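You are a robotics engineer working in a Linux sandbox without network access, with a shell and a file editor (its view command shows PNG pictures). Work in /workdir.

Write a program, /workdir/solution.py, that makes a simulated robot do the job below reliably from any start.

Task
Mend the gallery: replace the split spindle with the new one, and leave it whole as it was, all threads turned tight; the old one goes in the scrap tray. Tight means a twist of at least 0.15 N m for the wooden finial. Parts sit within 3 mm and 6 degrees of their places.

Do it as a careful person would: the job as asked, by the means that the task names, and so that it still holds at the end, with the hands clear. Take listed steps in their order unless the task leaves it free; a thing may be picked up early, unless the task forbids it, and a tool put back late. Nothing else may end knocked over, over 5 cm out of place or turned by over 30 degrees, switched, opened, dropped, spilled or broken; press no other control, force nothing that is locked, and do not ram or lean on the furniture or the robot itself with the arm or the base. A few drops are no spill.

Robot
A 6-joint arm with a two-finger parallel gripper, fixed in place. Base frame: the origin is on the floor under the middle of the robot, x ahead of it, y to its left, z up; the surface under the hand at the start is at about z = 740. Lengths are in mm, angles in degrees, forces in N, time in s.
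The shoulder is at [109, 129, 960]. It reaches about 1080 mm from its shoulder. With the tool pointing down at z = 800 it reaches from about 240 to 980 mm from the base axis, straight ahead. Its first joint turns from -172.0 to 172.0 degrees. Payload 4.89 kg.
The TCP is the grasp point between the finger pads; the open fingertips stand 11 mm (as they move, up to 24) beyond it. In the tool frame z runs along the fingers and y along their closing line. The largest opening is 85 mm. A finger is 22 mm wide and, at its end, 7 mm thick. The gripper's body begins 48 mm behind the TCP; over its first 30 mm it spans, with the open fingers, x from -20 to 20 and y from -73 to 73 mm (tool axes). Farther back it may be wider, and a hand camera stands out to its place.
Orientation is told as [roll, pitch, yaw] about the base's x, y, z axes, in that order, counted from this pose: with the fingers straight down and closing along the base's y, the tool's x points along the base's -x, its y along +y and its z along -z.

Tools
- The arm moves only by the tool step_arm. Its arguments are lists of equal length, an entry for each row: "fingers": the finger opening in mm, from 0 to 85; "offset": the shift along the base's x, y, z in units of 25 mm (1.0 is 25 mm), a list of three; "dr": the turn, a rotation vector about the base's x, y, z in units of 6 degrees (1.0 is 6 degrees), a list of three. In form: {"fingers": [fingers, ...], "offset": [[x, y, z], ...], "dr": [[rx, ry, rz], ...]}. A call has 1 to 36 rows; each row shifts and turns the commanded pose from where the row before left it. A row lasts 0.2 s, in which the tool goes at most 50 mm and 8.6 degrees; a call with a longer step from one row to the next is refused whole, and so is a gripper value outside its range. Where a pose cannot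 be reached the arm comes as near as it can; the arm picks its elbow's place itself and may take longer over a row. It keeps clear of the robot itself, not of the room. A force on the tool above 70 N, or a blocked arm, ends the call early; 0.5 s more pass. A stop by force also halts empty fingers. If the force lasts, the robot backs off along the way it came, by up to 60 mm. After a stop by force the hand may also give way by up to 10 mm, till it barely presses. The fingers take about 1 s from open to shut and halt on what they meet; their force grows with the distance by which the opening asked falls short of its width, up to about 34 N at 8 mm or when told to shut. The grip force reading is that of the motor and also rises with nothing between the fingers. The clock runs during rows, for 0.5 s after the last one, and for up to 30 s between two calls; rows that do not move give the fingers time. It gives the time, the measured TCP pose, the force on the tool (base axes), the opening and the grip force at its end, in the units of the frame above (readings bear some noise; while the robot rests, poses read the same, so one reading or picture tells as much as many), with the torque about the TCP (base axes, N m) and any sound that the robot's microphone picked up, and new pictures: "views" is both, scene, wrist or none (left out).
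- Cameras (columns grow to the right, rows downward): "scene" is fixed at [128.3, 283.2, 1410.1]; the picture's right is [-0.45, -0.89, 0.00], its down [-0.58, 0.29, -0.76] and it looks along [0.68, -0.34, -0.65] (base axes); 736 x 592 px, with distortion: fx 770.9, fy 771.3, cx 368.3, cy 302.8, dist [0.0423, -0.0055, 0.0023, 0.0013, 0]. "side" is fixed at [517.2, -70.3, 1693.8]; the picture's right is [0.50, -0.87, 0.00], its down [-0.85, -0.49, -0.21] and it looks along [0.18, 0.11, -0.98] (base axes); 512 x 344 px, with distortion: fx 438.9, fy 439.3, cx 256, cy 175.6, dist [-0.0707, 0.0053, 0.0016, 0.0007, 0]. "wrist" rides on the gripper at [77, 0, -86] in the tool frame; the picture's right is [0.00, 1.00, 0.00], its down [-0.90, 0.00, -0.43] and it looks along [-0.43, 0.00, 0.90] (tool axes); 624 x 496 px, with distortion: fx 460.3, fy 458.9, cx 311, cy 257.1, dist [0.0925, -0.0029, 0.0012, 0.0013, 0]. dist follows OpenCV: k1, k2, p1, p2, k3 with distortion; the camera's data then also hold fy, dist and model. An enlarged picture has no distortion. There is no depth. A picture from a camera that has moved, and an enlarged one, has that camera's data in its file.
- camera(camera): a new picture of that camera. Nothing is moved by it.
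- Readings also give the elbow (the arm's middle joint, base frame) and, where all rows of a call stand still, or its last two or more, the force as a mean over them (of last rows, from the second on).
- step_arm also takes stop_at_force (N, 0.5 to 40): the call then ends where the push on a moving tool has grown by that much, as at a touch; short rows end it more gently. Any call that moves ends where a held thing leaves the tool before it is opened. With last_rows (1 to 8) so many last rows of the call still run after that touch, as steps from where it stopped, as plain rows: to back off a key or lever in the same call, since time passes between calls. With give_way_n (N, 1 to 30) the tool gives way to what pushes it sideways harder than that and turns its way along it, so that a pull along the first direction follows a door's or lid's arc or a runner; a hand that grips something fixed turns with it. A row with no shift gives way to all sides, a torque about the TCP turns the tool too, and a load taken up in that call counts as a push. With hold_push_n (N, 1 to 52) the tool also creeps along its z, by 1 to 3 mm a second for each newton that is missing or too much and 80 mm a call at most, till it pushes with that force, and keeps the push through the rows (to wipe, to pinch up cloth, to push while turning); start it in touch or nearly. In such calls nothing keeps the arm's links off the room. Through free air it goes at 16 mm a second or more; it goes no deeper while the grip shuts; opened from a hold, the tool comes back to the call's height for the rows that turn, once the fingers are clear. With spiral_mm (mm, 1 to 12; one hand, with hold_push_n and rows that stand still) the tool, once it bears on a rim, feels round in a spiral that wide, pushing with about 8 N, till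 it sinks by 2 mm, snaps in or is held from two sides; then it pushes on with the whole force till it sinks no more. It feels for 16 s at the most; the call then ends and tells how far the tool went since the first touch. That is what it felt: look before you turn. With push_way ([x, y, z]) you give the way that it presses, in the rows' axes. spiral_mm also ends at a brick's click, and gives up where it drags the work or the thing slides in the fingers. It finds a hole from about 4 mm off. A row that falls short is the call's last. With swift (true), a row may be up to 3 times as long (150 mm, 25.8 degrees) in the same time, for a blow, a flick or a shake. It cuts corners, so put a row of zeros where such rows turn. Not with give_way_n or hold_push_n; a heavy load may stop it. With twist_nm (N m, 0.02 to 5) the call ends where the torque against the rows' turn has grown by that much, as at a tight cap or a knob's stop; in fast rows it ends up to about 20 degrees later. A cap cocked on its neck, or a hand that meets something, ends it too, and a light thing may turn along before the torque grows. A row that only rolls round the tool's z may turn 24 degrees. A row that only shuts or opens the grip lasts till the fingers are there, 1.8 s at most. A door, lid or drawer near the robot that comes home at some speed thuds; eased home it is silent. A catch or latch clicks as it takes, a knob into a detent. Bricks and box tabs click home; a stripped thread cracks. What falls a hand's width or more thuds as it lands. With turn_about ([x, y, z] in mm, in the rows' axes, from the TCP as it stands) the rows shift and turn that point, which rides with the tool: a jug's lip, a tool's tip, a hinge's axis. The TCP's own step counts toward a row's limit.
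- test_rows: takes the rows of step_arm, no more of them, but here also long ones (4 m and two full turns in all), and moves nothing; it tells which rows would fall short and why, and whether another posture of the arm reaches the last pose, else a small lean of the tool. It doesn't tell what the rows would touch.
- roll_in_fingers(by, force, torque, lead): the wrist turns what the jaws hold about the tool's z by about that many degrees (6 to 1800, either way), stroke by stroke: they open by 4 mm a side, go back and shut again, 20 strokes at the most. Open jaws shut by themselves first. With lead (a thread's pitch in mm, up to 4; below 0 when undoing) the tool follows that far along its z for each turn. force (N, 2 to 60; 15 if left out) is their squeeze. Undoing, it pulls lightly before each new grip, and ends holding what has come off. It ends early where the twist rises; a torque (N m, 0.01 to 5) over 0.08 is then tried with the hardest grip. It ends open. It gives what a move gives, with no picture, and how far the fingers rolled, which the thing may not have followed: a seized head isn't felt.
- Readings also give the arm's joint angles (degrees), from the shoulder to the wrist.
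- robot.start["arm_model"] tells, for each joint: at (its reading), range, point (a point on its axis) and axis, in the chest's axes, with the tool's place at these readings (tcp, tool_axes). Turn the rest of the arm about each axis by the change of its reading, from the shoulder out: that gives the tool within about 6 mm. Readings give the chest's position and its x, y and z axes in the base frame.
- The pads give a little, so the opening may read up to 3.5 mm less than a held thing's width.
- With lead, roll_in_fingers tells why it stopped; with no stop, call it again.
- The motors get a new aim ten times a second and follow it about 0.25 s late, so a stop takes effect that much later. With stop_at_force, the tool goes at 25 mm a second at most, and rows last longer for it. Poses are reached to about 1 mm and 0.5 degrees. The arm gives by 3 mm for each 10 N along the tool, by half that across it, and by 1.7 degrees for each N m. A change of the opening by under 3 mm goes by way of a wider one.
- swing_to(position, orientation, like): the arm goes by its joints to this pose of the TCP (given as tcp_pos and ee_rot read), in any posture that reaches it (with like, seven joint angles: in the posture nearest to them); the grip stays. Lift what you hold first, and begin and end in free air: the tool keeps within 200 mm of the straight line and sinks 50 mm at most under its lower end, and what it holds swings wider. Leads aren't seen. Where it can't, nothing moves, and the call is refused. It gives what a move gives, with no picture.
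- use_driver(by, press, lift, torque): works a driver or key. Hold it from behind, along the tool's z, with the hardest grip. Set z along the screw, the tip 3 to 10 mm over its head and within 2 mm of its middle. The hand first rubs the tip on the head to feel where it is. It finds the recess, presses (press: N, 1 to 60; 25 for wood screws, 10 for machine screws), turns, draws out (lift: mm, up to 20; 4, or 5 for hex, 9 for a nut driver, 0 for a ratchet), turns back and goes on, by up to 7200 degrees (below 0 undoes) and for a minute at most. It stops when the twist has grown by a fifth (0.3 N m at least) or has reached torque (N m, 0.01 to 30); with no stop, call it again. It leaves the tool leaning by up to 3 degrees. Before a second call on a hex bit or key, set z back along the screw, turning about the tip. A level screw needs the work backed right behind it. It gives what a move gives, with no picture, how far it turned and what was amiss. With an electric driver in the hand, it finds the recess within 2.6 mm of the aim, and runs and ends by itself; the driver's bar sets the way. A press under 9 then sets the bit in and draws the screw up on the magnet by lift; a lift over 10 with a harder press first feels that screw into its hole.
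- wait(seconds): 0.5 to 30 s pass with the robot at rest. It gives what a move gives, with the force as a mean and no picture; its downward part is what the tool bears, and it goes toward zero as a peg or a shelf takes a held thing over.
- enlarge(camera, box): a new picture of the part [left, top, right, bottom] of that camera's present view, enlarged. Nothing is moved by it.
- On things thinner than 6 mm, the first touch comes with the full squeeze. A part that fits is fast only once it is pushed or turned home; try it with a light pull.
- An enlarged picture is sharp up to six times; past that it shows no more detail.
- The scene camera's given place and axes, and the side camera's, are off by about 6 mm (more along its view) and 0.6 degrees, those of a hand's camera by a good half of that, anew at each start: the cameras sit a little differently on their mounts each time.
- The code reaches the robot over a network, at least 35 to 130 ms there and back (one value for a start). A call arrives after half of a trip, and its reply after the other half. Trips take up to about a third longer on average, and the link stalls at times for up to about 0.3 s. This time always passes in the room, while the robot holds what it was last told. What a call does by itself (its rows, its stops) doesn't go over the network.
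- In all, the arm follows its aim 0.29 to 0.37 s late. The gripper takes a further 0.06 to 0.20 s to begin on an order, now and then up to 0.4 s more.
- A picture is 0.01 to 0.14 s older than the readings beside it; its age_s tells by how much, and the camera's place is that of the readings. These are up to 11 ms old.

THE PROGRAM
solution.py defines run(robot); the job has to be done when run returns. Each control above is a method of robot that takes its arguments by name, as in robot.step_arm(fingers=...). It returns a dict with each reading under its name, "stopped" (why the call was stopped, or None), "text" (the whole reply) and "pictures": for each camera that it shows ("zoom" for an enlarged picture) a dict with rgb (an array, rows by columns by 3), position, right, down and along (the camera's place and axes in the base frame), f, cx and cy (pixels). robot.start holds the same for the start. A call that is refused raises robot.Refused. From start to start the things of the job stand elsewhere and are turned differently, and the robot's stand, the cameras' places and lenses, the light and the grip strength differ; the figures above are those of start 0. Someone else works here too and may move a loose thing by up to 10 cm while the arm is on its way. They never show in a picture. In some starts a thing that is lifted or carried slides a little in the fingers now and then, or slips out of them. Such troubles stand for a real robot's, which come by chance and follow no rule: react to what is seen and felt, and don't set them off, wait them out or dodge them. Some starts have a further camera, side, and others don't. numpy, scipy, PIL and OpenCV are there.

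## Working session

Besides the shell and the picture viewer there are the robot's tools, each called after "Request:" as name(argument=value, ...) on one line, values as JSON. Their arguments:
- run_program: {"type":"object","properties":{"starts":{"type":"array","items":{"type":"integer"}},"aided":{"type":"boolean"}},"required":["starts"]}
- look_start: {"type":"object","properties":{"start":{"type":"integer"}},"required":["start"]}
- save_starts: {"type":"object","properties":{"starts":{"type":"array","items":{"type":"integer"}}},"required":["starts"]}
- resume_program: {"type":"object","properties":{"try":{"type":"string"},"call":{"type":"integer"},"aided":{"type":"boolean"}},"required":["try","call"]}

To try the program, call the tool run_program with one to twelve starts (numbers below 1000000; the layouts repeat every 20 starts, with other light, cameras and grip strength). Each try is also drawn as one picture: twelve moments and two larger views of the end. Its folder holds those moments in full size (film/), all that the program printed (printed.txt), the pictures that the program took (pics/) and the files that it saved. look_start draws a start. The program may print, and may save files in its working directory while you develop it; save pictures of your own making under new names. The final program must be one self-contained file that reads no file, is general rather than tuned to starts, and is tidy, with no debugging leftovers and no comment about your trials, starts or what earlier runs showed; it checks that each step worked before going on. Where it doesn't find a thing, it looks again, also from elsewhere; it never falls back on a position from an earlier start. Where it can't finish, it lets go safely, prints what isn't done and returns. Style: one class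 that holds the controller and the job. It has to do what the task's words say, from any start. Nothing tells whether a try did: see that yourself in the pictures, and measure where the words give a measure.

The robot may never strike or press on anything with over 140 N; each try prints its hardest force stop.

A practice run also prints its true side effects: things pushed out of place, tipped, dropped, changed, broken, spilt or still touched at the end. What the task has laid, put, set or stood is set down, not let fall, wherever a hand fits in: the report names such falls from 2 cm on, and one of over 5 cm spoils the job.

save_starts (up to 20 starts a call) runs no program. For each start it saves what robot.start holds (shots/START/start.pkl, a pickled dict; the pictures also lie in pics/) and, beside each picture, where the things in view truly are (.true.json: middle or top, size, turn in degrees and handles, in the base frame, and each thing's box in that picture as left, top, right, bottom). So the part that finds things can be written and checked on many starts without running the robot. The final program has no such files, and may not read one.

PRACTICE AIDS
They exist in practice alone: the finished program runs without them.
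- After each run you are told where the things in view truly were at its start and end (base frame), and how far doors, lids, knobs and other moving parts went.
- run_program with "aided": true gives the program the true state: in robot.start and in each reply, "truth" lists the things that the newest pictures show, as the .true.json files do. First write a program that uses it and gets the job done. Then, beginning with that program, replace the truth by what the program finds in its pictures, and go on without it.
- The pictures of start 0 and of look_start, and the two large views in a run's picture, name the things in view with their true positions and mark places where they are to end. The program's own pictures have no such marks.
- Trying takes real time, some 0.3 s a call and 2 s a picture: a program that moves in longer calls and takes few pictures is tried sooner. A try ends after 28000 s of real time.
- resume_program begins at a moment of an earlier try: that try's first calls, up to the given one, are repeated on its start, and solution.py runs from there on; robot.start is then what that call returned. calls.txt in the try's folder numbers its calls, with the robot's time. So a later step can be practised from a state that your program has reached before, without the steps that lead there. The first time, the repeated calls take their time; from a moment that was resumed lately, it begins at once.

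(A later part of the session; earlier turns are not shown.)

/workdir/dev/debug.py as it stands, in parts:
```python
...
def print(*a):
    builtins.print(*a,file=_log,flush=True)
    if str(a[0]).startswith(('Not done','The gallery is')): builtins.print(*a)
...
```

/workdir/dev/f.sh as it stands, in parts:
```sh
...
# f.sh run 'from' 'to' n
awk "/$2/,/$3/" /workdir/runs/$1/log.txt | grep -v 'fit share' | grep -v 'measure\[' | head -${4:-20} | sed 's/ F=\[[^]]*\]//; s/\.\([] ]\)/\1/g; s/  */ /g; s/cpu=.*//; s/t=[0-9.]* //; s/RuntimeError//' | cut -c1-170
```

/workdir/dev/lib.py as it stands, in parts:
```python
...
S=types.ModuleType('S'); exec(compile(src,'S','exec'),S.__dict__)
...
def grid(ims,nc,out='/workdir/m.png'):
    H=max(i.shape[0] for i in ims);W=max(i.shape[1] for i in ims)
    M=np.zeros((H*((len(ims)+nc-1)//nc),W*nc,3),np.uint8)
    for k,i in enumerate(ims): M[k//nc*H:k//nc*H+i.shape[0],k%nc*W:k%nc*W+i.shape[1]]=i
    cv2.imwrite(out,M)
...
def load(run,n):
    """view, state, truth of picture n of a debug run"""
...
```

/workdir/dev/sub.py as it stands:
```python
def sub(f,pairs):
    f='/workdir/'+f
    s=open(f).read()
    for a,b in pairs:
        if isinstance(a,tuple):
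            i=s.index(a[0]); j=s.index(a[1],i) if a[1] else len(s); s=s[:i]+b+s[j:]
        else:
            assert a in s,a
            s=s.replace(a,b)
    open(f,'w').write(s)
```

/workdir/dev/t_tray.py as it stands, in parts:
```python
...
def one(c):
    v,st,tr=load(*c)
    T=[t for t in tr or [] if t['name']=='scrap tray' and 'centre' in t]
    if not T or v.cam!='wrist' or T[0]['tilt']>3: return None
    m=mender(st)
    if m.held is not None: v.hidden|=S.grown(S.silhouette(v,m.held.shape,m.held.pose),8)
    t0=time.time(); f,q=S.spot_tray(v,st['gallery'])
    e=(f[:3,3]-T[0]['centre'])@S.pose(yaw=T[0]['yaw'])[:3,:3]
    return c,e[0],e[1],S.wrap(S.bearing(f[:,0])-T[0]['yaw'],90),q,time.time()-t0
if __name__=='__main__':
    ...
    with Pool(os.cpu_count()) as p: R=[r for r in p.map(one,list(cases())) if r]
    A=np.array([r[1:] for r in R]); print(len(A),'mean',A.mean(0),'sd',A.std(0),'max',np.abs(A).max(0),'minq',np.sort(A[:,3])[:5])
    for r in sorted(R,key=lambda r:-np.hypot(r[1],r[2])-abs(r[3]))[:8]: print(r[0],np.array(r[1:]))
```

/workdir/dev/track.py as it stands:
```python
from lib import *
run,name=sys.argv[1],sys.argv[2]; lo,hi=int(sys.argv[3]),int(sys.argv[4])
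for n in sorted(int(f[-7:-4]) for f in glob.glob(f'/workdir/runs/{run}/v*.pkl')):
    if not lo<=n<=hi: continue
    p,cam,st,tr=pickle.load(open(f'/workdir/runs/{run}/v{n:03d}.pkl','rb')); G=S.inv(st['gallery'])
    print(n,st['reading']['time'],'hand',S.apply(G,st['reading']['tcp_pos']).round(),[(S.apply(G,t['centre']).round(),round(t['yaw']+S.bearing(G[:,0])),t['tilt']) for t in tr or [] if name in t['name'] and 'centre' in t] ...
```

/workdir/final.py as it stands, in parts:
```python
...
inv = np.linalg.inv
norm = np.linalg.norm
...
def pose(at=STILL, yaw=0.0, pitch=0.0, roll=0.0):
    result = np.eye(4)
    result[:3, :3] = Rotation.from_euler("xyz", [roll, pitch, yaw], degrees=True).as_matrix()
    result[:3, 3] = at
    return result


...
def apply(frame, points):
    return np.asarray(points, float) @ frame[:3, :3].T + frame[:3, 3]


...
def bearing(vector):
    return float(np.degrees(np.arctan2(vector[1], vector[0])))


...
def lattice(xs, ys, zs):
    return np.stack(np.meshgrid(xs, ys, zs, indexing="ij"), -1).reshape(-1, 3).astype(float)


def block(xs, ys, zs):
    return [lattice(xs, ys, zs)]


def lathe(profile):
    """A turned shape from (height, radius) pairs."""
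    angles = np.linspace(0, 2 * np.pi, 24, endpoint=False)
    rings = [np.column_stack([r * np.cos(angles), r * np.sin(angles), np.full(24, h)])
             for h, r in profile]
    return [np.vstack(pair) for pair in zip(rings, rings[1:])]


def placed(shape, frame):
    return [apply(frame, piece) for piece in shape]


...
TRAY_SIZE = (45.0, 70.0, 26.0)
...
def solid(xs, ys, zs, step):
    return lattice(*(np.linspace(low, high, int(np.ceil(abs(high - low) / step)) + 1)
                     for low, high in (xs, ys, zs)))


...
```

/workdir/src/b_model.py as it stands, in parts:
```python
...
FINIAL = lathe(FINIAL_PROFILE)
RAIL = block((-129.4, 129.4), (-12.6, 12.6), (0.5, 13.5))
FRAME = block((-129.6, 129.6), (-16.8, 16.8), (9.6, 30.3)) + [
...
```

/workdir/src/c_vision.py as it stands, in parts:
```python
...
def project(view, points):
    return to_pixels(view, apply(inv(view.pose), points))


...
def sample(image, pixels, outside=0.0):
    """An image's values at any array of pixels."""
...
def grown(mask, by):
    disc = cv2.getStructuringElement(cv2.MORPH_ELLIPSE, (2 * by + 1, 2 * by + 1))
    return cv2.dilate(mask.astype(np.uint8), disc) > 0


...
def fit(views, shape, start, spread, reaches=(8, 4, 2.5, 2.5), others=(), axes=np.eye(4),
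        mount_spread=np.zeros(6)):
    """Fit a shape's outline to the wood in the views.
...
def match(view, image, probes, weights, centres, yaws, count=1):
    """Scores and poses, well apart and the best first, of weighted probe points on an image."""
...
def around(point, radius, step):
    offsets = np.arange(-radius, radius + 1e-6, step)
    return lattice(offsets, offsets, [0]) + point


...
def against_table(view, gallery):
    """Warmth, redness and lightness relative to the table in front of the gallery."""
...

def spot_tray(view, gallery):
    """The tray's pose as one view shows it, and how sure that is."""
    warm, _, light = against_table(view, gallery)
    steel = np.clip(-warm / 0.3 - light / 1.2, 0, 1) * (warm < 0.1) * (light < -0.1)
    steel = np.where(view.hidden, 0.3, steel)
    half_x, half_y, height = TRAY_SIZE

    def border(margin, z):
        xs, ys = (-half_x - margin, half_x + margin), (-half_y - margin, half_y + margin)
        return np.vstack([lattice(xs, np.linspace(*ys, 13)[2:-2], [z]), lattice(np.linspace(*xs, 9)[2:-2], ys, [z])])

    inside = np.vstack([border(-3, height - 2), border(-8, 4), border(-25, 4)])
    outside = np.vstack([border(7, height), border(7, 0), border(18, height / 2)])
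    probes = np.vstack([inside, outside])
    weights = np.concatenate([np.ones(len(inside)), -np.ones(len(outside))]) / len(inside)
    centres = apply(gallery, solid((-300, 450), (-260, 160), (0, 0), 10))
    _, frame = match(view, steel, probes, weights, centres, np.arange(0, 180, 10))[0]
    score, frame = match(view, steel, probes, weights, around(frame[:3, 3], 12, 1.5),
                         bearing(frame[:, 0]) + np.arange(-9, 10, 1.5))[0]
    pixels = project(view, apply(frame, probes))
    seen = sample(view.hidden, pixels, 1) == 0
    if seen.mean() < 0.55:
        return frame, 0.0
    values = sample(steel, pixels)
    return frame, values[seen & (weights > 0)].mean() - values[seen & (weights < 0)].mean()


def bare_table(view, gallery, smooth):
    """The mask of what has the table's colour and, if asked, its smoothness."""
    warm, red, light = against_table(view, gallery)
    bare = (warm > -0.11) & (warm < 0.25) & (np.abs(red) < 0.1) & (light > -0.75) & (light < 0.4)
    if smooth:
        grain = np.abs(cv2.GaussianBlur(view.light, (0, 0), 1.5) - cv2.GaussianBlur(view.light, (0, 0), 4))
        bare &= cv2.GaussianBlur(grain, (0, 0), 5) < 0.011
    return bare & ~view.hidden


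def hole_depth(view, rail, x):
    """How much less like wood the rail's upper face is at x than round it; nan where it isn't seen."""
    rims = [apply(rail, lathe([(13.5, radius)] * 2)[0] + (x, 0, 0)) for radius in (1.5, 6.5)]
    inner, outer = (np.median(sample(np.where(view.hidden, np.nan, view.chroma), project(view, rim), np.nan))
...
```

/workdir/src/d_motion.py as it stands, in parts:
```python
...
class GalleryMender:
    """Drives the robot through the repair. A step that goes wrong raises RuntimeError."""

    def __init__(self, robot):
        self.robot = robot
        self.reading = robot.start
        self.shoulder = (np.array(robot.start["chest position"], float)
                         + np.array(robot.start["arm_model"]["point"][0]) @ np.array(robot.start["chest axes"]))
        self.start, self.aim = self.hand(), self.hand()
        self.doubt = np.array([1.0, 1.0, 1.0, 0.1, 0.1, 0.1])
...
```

View /workdir/m.png

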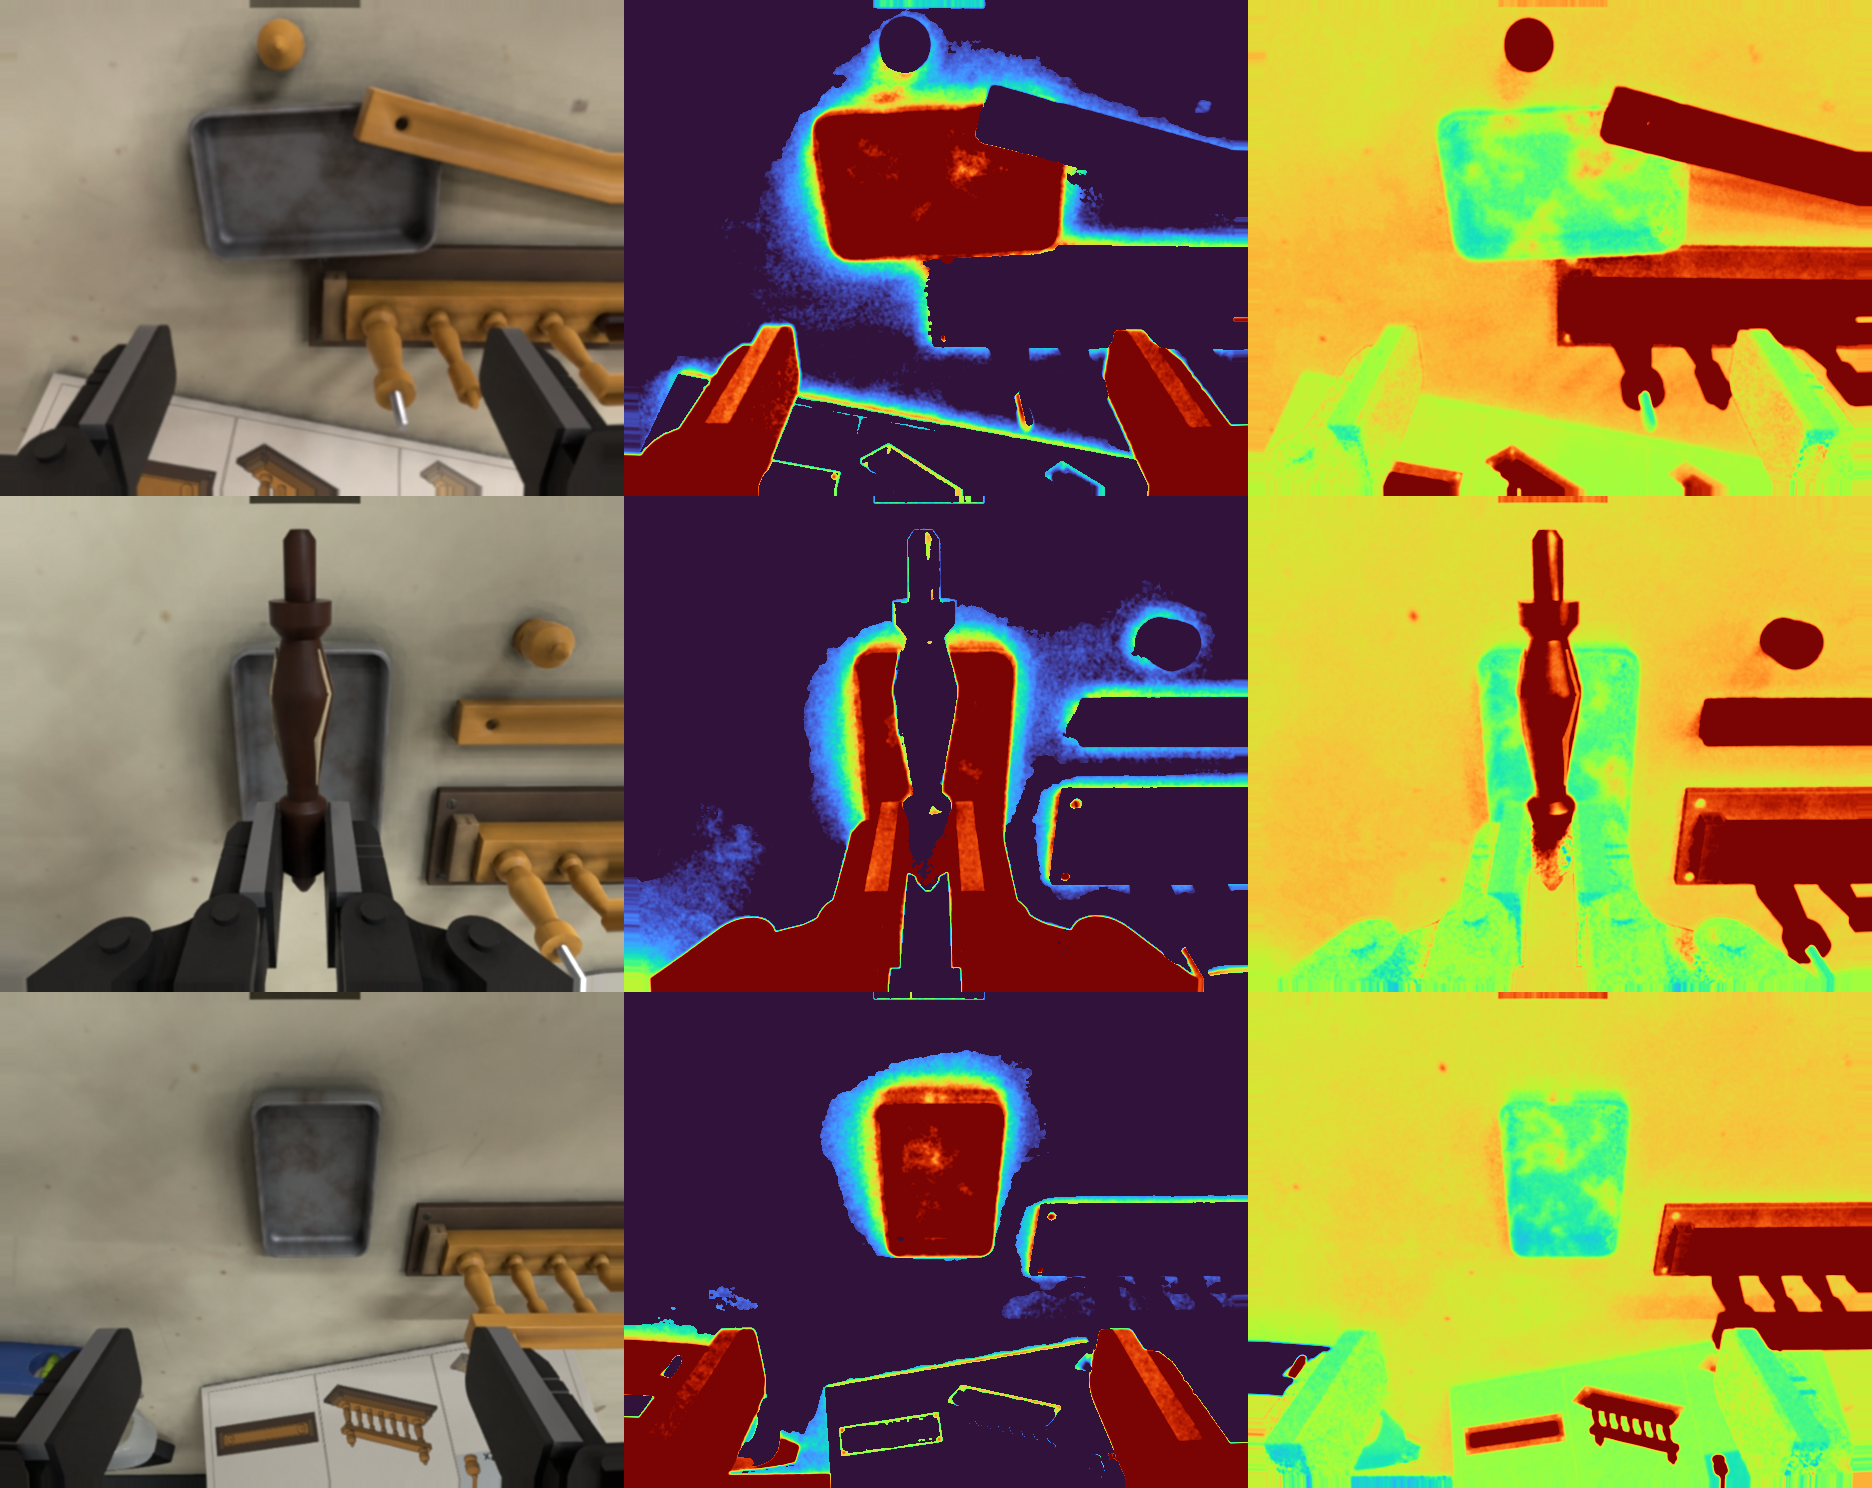

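```bash
cd /workdir/dev; python - <<'EOF'
from sub import sub
sub('src/c_vision.py',[(('def spot_tray(view, gallery):','def bare_table'),'''def spot_tray(view, gallery):
    """The tray's pose as one view shows it, and how sure that is."""
    warm, _, light = against_table(view, gallery)
    hidden = view.hidden | grown(view.wood, 2)
    steel = np.clip(-warm / 0.3 - light / 1.2, 0, 1) * (warm < 0.1) * (light < -0.1)
    steel = np.where(hidden, 0.45, steel)
    half_x, half_y, height = TRAY_SIZE

    def border(margin, z):
        xs, ys = (-half_x - margin, half_x + margin), (-half_y - margin, half_y + margin)
        return np.vstack([lattice(xs, np.linspace(*ys, 13)[2:-2], [z]), lattice(np.linspace(*xs, 9)[2:-2], ys, [z])])

    inside = np.vstack([border(-3, height - 2), border(-8, 4), border(-25, 4)])
    outside = np.vstack([border(7, height), border(7, 0), border(18, height / 2)])
    probes = np.vstack([inside, outside])
    weights = np.concatenate([np.ones(len(inside)), -np.ones(len(outside))]) / len(inside)
    centres = apply(gallery, solid((-300, 450), (-260, 160), (0, 0), 10))
    _, frame = match(view, steel, probes, weights, centres, np.arange(0, 180, 10))[0]
    _, frame = match(view, steel, probes, weights, around(frame[:3, 3], 12, 3),
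                     bearing(frame[:, 0]) + np.arange(-9, 10, 3))[0]
    blue = -warm - A * light
    view = SimpleNamespace(**{**vars(view), "hidden": hidden, "warm": B + C * blue, "chroma": D * blue})
    frame, share = fit([view], TRAY, frame, (10, 10, 0, 0, 0, 6), (20, 10, 5, 3))
    pixels = project(view, apply(frame, probes))
    seen = sample(hidden, pixels, 1) == 0
    if seen.mean() < 0.45:
        return frame, 0.0
    values = sample(steel, pixels)
    global SHARE
    SHARE = share
    return frame, values[seen & (weights > 0)].mean() - values[seen & (weights < 0)].mean()


import os
A, B, C, D, TR, TB = eval(os.environ.get("P", "0.1, 0, 4, 150, 10, 2"))
TRAY = [np.vstack([piece for x, y in product((-1, 1), repeat=2)
                   for piece in placed(lathe([(0, TR - TB), (26, TR)]), pose((x * (45 - TR), y * (70 - TR), 0)))])]


''')])
EOF
sed -i 's/,q,time.time()-t0/,q,S.SHARE,time.time()-t0/' t_tray.py
sed -i "s/np.sort(A\[:,3\])\[:5\])/np.sort(A[:,3])[:5],np.sort(A[:,4])[:5])/" t_tray.py
for P in "0.1,0,4,150,10,2" "0.0,0.2,4,150,10,2" "0.2,0,2.5,100,10,2"; do echo $P; P=$P OMP_NUM_THREADS=1 python t_tray.py; done
```

```text
0.1,0,4,150,10,2
190 mean [ 0.04 -0.3  -0.18  0.65  0.91  0.51] sd [0.37 2.28 0.29 0.04 0.05 0.06] max [ 0.98 30.72  1.12  0.74  0.99  0.75] minq [0.52 0.56 0.57 0.57 0.57] [0.57 0.74 0.79 0.79 0.8 ]
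('020_start226', 337) [  0.27 -30.72  -0.55   0.67   0.57   0.5 ]
('017_start101', 32) [-0.35  0.7  -1.12  0.65  0.85  0.59]
('020_start226', 29) [ 0.6  -1.32 -0.44  0.64  0.88  0.5 ]
('017_start103', 29) [-0.07  1.6  -0.11  0.65  0.8   0.47]
('017_start101', 200) [-0.55 -0.22 -1.08  0.62  0.9   0.52]
('018_start201', 32) [-0.07  0.71 -0.96  0.65  0.84  0.54]
('018_start201', 160) [-0.64  0.58 -0.79  0.65  0.86  0.49]
('017_start101', 95) [-0.15  0.68 -0.95  0.65  0.85  0.56]
0.0,0.2,4,150,10,2
190 mean [-0.03 -0.27 -0.2   0.65  0.89  0.48] sd [0.37 2.28 0.32 0.04 0.05 0.04] max [ 1.36 30.72  1.29  0.74  1.    0.69] minq [0.52 0.57 0.57 0.57 0.57] [0.58 0.78 0.79 0.79 0.8 ]
('020_start226', 337) [  0.16 -30.72  -0.52   0.67   0.58   0.51]
('018_start201', 32) [-0.43  0.68 -1.29  0.65  0.8   0.45]
('018_start201', 160) [-0.83  0.48 -0.98  0.64  0.82  0.46]
('017_start101', 184) [-0.56  0.56 -1.12  0.63  0.82  0.49]
('017_start101', 32) [-0.47  0.6  -1.11  0.65  0.82  0.69]
('018_start201', 217) [-0.47  0.52 -1.16  0.64  0.79  0.46]
('017_start101', 200) [-0.67 -0.33 -1.11  0.62  0.88  0.47]
('018_start201', 88) [-0.63  0.35 -1.1   0.64  0.86  0.47]
0.2,0,2.5,100,10,2
190 mean [ 0.15 -0.23 -0.17  0.65  0.8   0.5 ] sd [0.59 2.35 0.44 0.04 0.09 0.05] max [ 2.09 30.72  2.6   0.74  0.95  0.72] minq [0.52 0.56 0.57 0.57 0.58] [0.48 0.5  0.54 0.55 0.56]
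('020_start226', 337) [  0.52 -30.72  -0.48   0.67   0.48   0.47]
('017_start101', 184) [-1.87  0.92 -2.6   0.62  0.63  0.53]
('017_start101', 200) [-2.09  0.06 -2.53  0.59  0.66  0.47]
('017_start101', 156) [-1.4   0.76 -2.16  0.6   0.58  0.6 ]
('017_start101', 29) [-1.71  0.81 -1.66  0.7   0.78  0.47]
('017_start107', 198) [ 0.04  3.27 -0.28  0.64  0.69  0.47]
('018_start214', 29) [ 0.77  2.99 -0.38  0.59  0.72  0.5 ]
('018_start201', 29) [-1.17  0.77 -1.73  0.67  0.77  0.59]
```

```bash
cd /workdir/dev; python - <<'EOF'
from sub import sub
sub('src/c_vision.py',[(('def spot_tray(view, gallery):','def bare_table'),'''def spot_tray(view, gallery):
    """The tray's pose as one view shows it, and how sure that is."""
    warm, _, light = against_table(view, gallery)
    hidden = view.hidden | grown(view.wood, 2)
    steel = np.clip(-warm / 0.3 - light / 1.2, 0, 1) * (warm < 0.1) * (light < -0.1)
    steel = np.where(hidden, 0.45, steel)
    half_x, half_y, height = TRAY_SIZE

    def border(margin, z):
        xs, ys = (-half_x - margin, half_x + margin), (-half_y - margin, half_y + margin)
        return np.vstack([lattice(xs, np.linspace(*ys, 13)[1:-1], [z]),
                          lattice(np.linspace(*xs, 9)[1:-1], ys, [z])])

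    inside = np.vstack([border(-3, height - 2), border(-8, 4), border(-25, 4)])
    outside = np.vstack([border(7, height), border(7, 0), border(18, height / 2)])
    probes = np.vstack([inside, outside])
    weights = np.concatenate([np.ones(len(inside)), -np.ones(len(outside))]) / len(inside)
    centres = apply(gallery, solid((-300, 450), (-260, 160), (0, 0), 10))
    _, rough = match(view, steel, probes, weights, centres, np.arange(0, 180, 10))[0]
    blue = -warm - 0.1 * light
    view = SimpleNamespace(**{**vars(view), "hidden": hidden, "warm": 4 * blue, "chroma": 150 * blue})
    frame, share = max((fit([view], TRAY, rough @ pose((0, along, 0)), (10, 10, 0, 0, 0, 6), (20, 10, 5, 3))
                        for along in (0, -20, 20)), key=second)
    pixels = project(view, apply(frame, probes))
    seen, values = sample(hidden, pixels, 1) == 0, sample(steel, pixels)
    if seen.mean() < 0.45:
        return frame, 0.0
    global SHARE
    SHARE = share
    return frame, values[seen & (weights > 0)].mean() - values[seen & (weights < 0)].mean()


''')])
sub('src/b_model.py',[('''RAIL = block(''','''TRAY = [np.vstack([piece for corner in lattice((-35, 35), (-60, 60), [0])
                   for piece in placed(lathe([(0, 8), (26, 10)]), pose(corner))])]
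RAIL = block(''')])
EOF
OMP_NUM_THREADS=1 python t_tray.py
```

```text
190 mean [ 0.05 -0.17 -0.19  0.68  0.92  0.7 ] sd [0.38 0.58 0.29 0.04 0.05 0.06] max [1.01 1.6  1.12 0.77 0.99 0.96] minq [0.55 0.59 0.6  0.6  0.61] [0.74 0.78 0.8  0.8  0.8 ]
('017_start101', 32) [-0.36  0.7  -1.12  0.67  0.86  0.66]
('020_start226', 29) [ 0.6  -1.29 -0.44  0.67  0.89  0.63]
('017_start103', 29) [-0.08  1.6  -0.13  0.68  0.8   0.76]
('018_start201', 32) [-0.09  0.71 -1.    0.67  0.84  0.93]
('018_start201', 160) [-0.65  0.58 -0.81  0.67  0.85  0.7 ]
('017_start101', 200) [-0.56 -0.22 -1.05  0.65  0.89  0.72]
('017_start101', 95) [-0.15  0.67 -0.95  0.68  0.86  0.65]
('020_start226', 162) [ 0.3  -1.25 -0.35  0.71  0.87  0.66]
```

```bash
cd /workdir; grep -nE 'find_tray|INJECT|LANDED|draw_out|STOP|touch|pick|^[a-zA-Z][a-z ]*: |STEP' runs/020_start232/log.txt | grep -v -e 'STOP.*torque' -e 'STOP.*it sank' | sed 's/ F=\[[^]]*\]//; s/\.\([] ]\)/\1/g; s/  */ /g; s/cpu=.*//; s/t=[0-9.]* //; s/RuntimeError//' | cut -c1-170 | head -48; cd dev; python track.py 020_start232 tray 0 500 | awk '{k=$0; sub(/.*\] \[\(/,"",k); if(k!=p)print; p=k}' | grep array | cut -c1-150 | head -20
```

```text
8: find_tray[] call=29 hand=[ 54.6 -110.1 260 ] y90.0 t0.1 o=85.1 r= [ 55.5 -113 0 ] y-104.6 t0.0 
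10:STEP Find the things ok
11:find_tray[] call=32 hand=[ 56.7 -112.5 189.6] y90.0 t0.1 o=85.1 r= [ 55.5 -113 0 ] y-102.6 t0.0 
27:INJECT take off the left finial at part [-89.7 -86.5 143.7] y129.7 t0.0
30:take off the left finial: the left finial slipped from the fingers
31:find_tray[] call=87 hand=[ 55.9 -113.8 189.6] y89.9 t0.3 o=85.5 r= [ 54 -114.5 0 ] y-107.1 t0.0 
38:LANDED left finial calls 87-97 truth ['[-91 -75 20] tilt0 yaw95', '[110 -0 135] tilt0 yaw-0'] found loose mid [-91 -74 20] t0
39:pick['left finial', '', ''] call=105 hand=[-91 -74.1 53.2] y89.9 t0.1 o=23.4 r= pose=[-91 -74.8 25.1] y89.9 t0.1 held 
46: touch[55, 3] call=111 hand=[ -79.3 -129.9 27.8] y89.9 t0.1 o=23.4 r=True 
49:STEP take off the left finial ok
50:find_tray[] call=116 hand=[ 54.3 -114.9 189.9] y90.1 t0.3 o=85.4 r= [ 55.5 -113 0 ] y-102.6 t0.0 
66:INJECT take off the right finial at part [129 -40.3 143.6] y163.3 t0.1
69:take off the right finial: the right finial slipped from the fingers
70:find_tray[] call=174 hand=[ 55.5 -113.4 189.7] y89.7 t0.5 o=85.2 r= [ 54.5 -114.5 0 ] y-104.1 t0.0 
76:LANDED right finial calls 174-184 truth ['[ -79 -131 20] tilt0 yaw96', '[ 36 -130 16] tilt90 yaw119'] found loose mid [ 36 -130 17] t88
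77: touch[np.float64(35.969888490776796), 2] call=188 hand=[ 6.1 -146.9 49.4] y29.8 t0.2 o=0.0 r=True 
78: draw_out['right finial'] call=190 hand=[ 32.6 -130.5 90.1] y29.8 t0.1 o=0.0 r= 
85: touch[np.float64(36.10526786086667), 2] call=201 hand=[ 13.5 -144.7 49.4] y29.9 t0.3 o=0.1 r=True 
86: draw_out['right finial'] call=203 hand=[ 33.5 -133.2 89.4] y29.9 t0.3 o=0.1 r= 
93: touch[np.float64(35.50166954677131), 2] call=214 hand=[ 20.9 -151.9 49.3] y45.1 t0.1 o=0.3 r=True 
94: draw_out['right finial'] call=216 hand=[ 32.2 -140.6 89.8] y45.1 t0.1 o=0.3 r= 
101: touch[np.float64(36.00999835130223), 2] call=227 hand=[ 21.3 -151.9 49.4] y45.2 t0.1 o=0.0 r=True 
102: draw_out['right finial'] call=229 hand=[ 32.4 -140.5 89.3] y45.2 t0.1 o=0.0 r= 
109:!pick['right finial', '', ''] call=242 hand=[ 46 -117.8 41.9] y28.2 t15.5 o=36.6 ("a move fell short: stopped in row 5: the force on the tool changed by as much as wa
110:take off the right finial: a move fell short: stopped in row 5: the force on the tool changed by as much as was asked; the commanded pose now lies on the row's line, 
111:find_tray[] call=247 hand=[ 54.8 -113.6 190.1] y90.0 t0.1 o=85.1 r= [ 67 -107 0] y-103.1 t0.0 
117: touch[np.float64(35.790431082284314), 2] call=258 hand=[ 22.2 -150.6 49.5] y44.8 t0.2 o=0.0 r=True 
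118: draw_out['right finial'] call=260 hand=[ 42.8 -129.9 89.5] y44.8 t0.2 o=0.0 r= 
125: touch[np.float64(35.57373078331411), 2] call=271 hand=[ 19.1 -128.2 49.5] y15.3 t0.2 o=0.0 r=True 
126: draw_out['right finial'] call=273 hand=[ 47.9 -120 89.9] y15.3 t0.1 o=0.0 r= 
133:!pick['right finial', '', ''] call=286 hand=[ 61.6 -108.5 41.9] y27.9 t15.2 o=37.1 ("a move fell short: stopped in row 6: the force on the tool changed by as much as 
134:take off the right finial: a move fell short: stopped in row 6: the force on the tool changed by as much as was asked; the commanded pose now lies on the row's line, 
135:find_tray[] call=291 hand=[ 66.6 -106.8 189.5] y90.0 t0.2 o=85.2 r= [ 81.5 -97 0 ] y-97.1 t0.0 
141: touch[np.float64(35.49571714100336), 2] call=302 hand=[ 38.5 -142 49.3] y45.3 t0.0 o=0.1 r=True 
142: draw_out['right finial'] call=304 hand=[ 59.5 -120.7 89.5] y45.3 t0.0 o=0.1 r= 
149: touch[np.float64(35.649593488613654), 2] call=315 hand=[ 42.6 -127 49.6] y29.8 t0.1 o=0.0 r=True 
150: draw_out['right finial'] call=317 hand=[ 61.5 -116.4 89.5] y29.8 t0.0 o=0.0 r= 
157: touch[np.float64(35.52286799059853), 2] call=328 hand=[ 48.8 -134.1 49.3] y45.2 t0.3 o=0.0 r=True 
158: draw_out['right finial'] call=330 hand=[ 60.7 -122.5 89.6] y45.2 t0.3 o=0.0 r= 
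165: touch[np.float64(35.1942906382412), 2] call=341 hand=[ 41 -117.9 43.6] y15.0 t0.1 o=0.0 r=True 
166: draw_out['right finial'] call=343 hand=[ 69.9 -110.5 83.9] y15.0 t0.1 o=0.0 r= 
173:pick['right finial', '', ''] call=358 hand=[ 91.3 -93 58.2] y-142.9 t27.5 o=23.9 r= pose=[110.4 -87.7 38.9] y-65.7 t88.4 held 
180: touch[55, 3] call=365 hand=[ 200 -128.6 44.3] y-89.9 t25.0 o=23.9 r=True 
188:!pick['right finial', '', ''] call=380 hand=[ 194.7 -136.3 47.5] y-90.0 t55.2 o=36.4 ("a move fell short: stopped in row 3: the force on the tool changed by as much a
189:take off the right finial: a move fell short: stopped in row 3: the force on the tool changed by as much as was asked; the commanded pose now lies on the row's line, 
190:find_tray[] call=385 hand=[ 81.9 -94.7 189.5] y90.1 t0.2 o=85.0 r= [105.5 -87 0 ] y88.4 t0.0 
196:pick['right finial', '', ''] call=400 hand=[ 197.7 -125.5 52.2] y0.8 t15.1 o=40.8 r= pose=[ 193.4 -104.9 36.5] y178.5 t90.6 held 
203: touch[55, 3] call=406 hand=[ 230 -128.9 27 ] y0.1 t0.1 o=40.8 r=True Traceback (most recent call last):
    m, n = a.shape[-2:]
    ^^^^
ValueError: not enough values to unpack (expected 2, got 0)

During handling of the above exception, another exception occurred:

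Traceback (most recent call last):
  File "/workdir/dev/track.py", line 5, in <module>
    p,cam,st,tr=pickle.load(open(f'/workdir/runs/{run}/v{n:03d}.pkl','rb')); G=S.inv(st['gallery'])
                                                                               ~~~~~^^^^^^^^^^^^^^^
numpy.linalg.LinAlgError: 0-dimensional array given. Array must be at least two-dimensional
```

```bash
cd /workdir/dev; python - <<'EOF'
from lib import *
run='020_start232'
for n in sorted(int(f[-7:-4]) for f in glob.glob(f'/workdir/runs/{run}/v*.pkl')):
    if not 174<=n<=390: continue
    p,cam,st,tr=pickle.load(open(f'/workdir/runs/{run}/v{n:03d}.pkl','rb')); G=S.inv(st['gallery'])
    T=[t for t in tr or [] if 'tray' in t['name'] and 'centre' in t]
    if not T: continue
    TT=S.pose(T[0]['centre'][:2]+[740],T[0]['yaw'])
    F=[t for t in tr if 'finial' in t['name'] and 'centre' in t and S.norm(np.array(t['centre'])-T[0]['centre'])<90]
    s=f"tray {S.apply(G,T[0]['centre']).round()[:2]} {T[0]['yaw']+S.bearing(G[:,0]):.0f} fin {[(S.apply(S.inv(TT),t['centre']).round(),t['yaw']-T[0]['yaw'],t['tilt']) for t in F]}"
    if s!=globals().get('last'): print(n,s)
    last=s
EOF
python - <<'EOF'
import sys; sys.path.insert(0,'/workdir/dev')
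from lib import *
grid([cv2.imread(f'/workdir/runs/020_start232/v{n}.png') for n in (184,210,236,247,280,291) if os.path.exists(f'/workdir/runs/020_start232/v{n}.png')],3)
EOF
```

```text
174 tray [  57. -112.] 76 fin [(array([-23.,  16.,  16.]), 43.0, 90)]
193 tray [  63. -109.] 77 fin [(array([-23.,  15.,  16.]), 41.0, 90)]
206 tray [  66. -107.] 77 fin [(array([-24.,  14.,  16.]), 41.0, 90)]
219 tray [  67. -107.] 77 fin [(array([-23.,  15.,  16.]), 41.0, 90)]
232 tray [  68. -105.] 77 fin [(array([-24.,  15.,  16.]), 41.0, 90)]
247 tray [  68. -106.] 77 fin [(array([-23.,  14.,  16.]), 41.0, 90)]
263 tray [ 74. -99.] 77 fin [(array([-24.,  14.,  16.]), 41.0, 90)]
276 tray [ 82. -96.] 80 fin [(array([-23.,  14.,  16.]), 38.0, 90)]
291 tray [ 82. -97.] 80 fin [(array([-22.,  13.,  16.]), 38.0, 90)]
307 tray [ 89. -90.] 86 fin [(array([-21.,  15.,  16.]), 31.0, 90)]
320 tray [ 91. -88.] 87 fin [(array([-22.,  14.,  16.]), 31.0, 90)]
333 tray [ 91. -88.] 87 fin [(array([-22.,  14.,  16.]), 32.0, 90)]
346 tray [108. -85.] 90 fin [(array([-20.,  11.,  16.]), 30.0, 90)]
359 tray [107. -85.] 90 fin [(array([-13.,  14.,  40.]), 31.0, 90)]
363 tray [107. -85.] 90 fin []
370 tray [105. -85.] 90 fin []
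```

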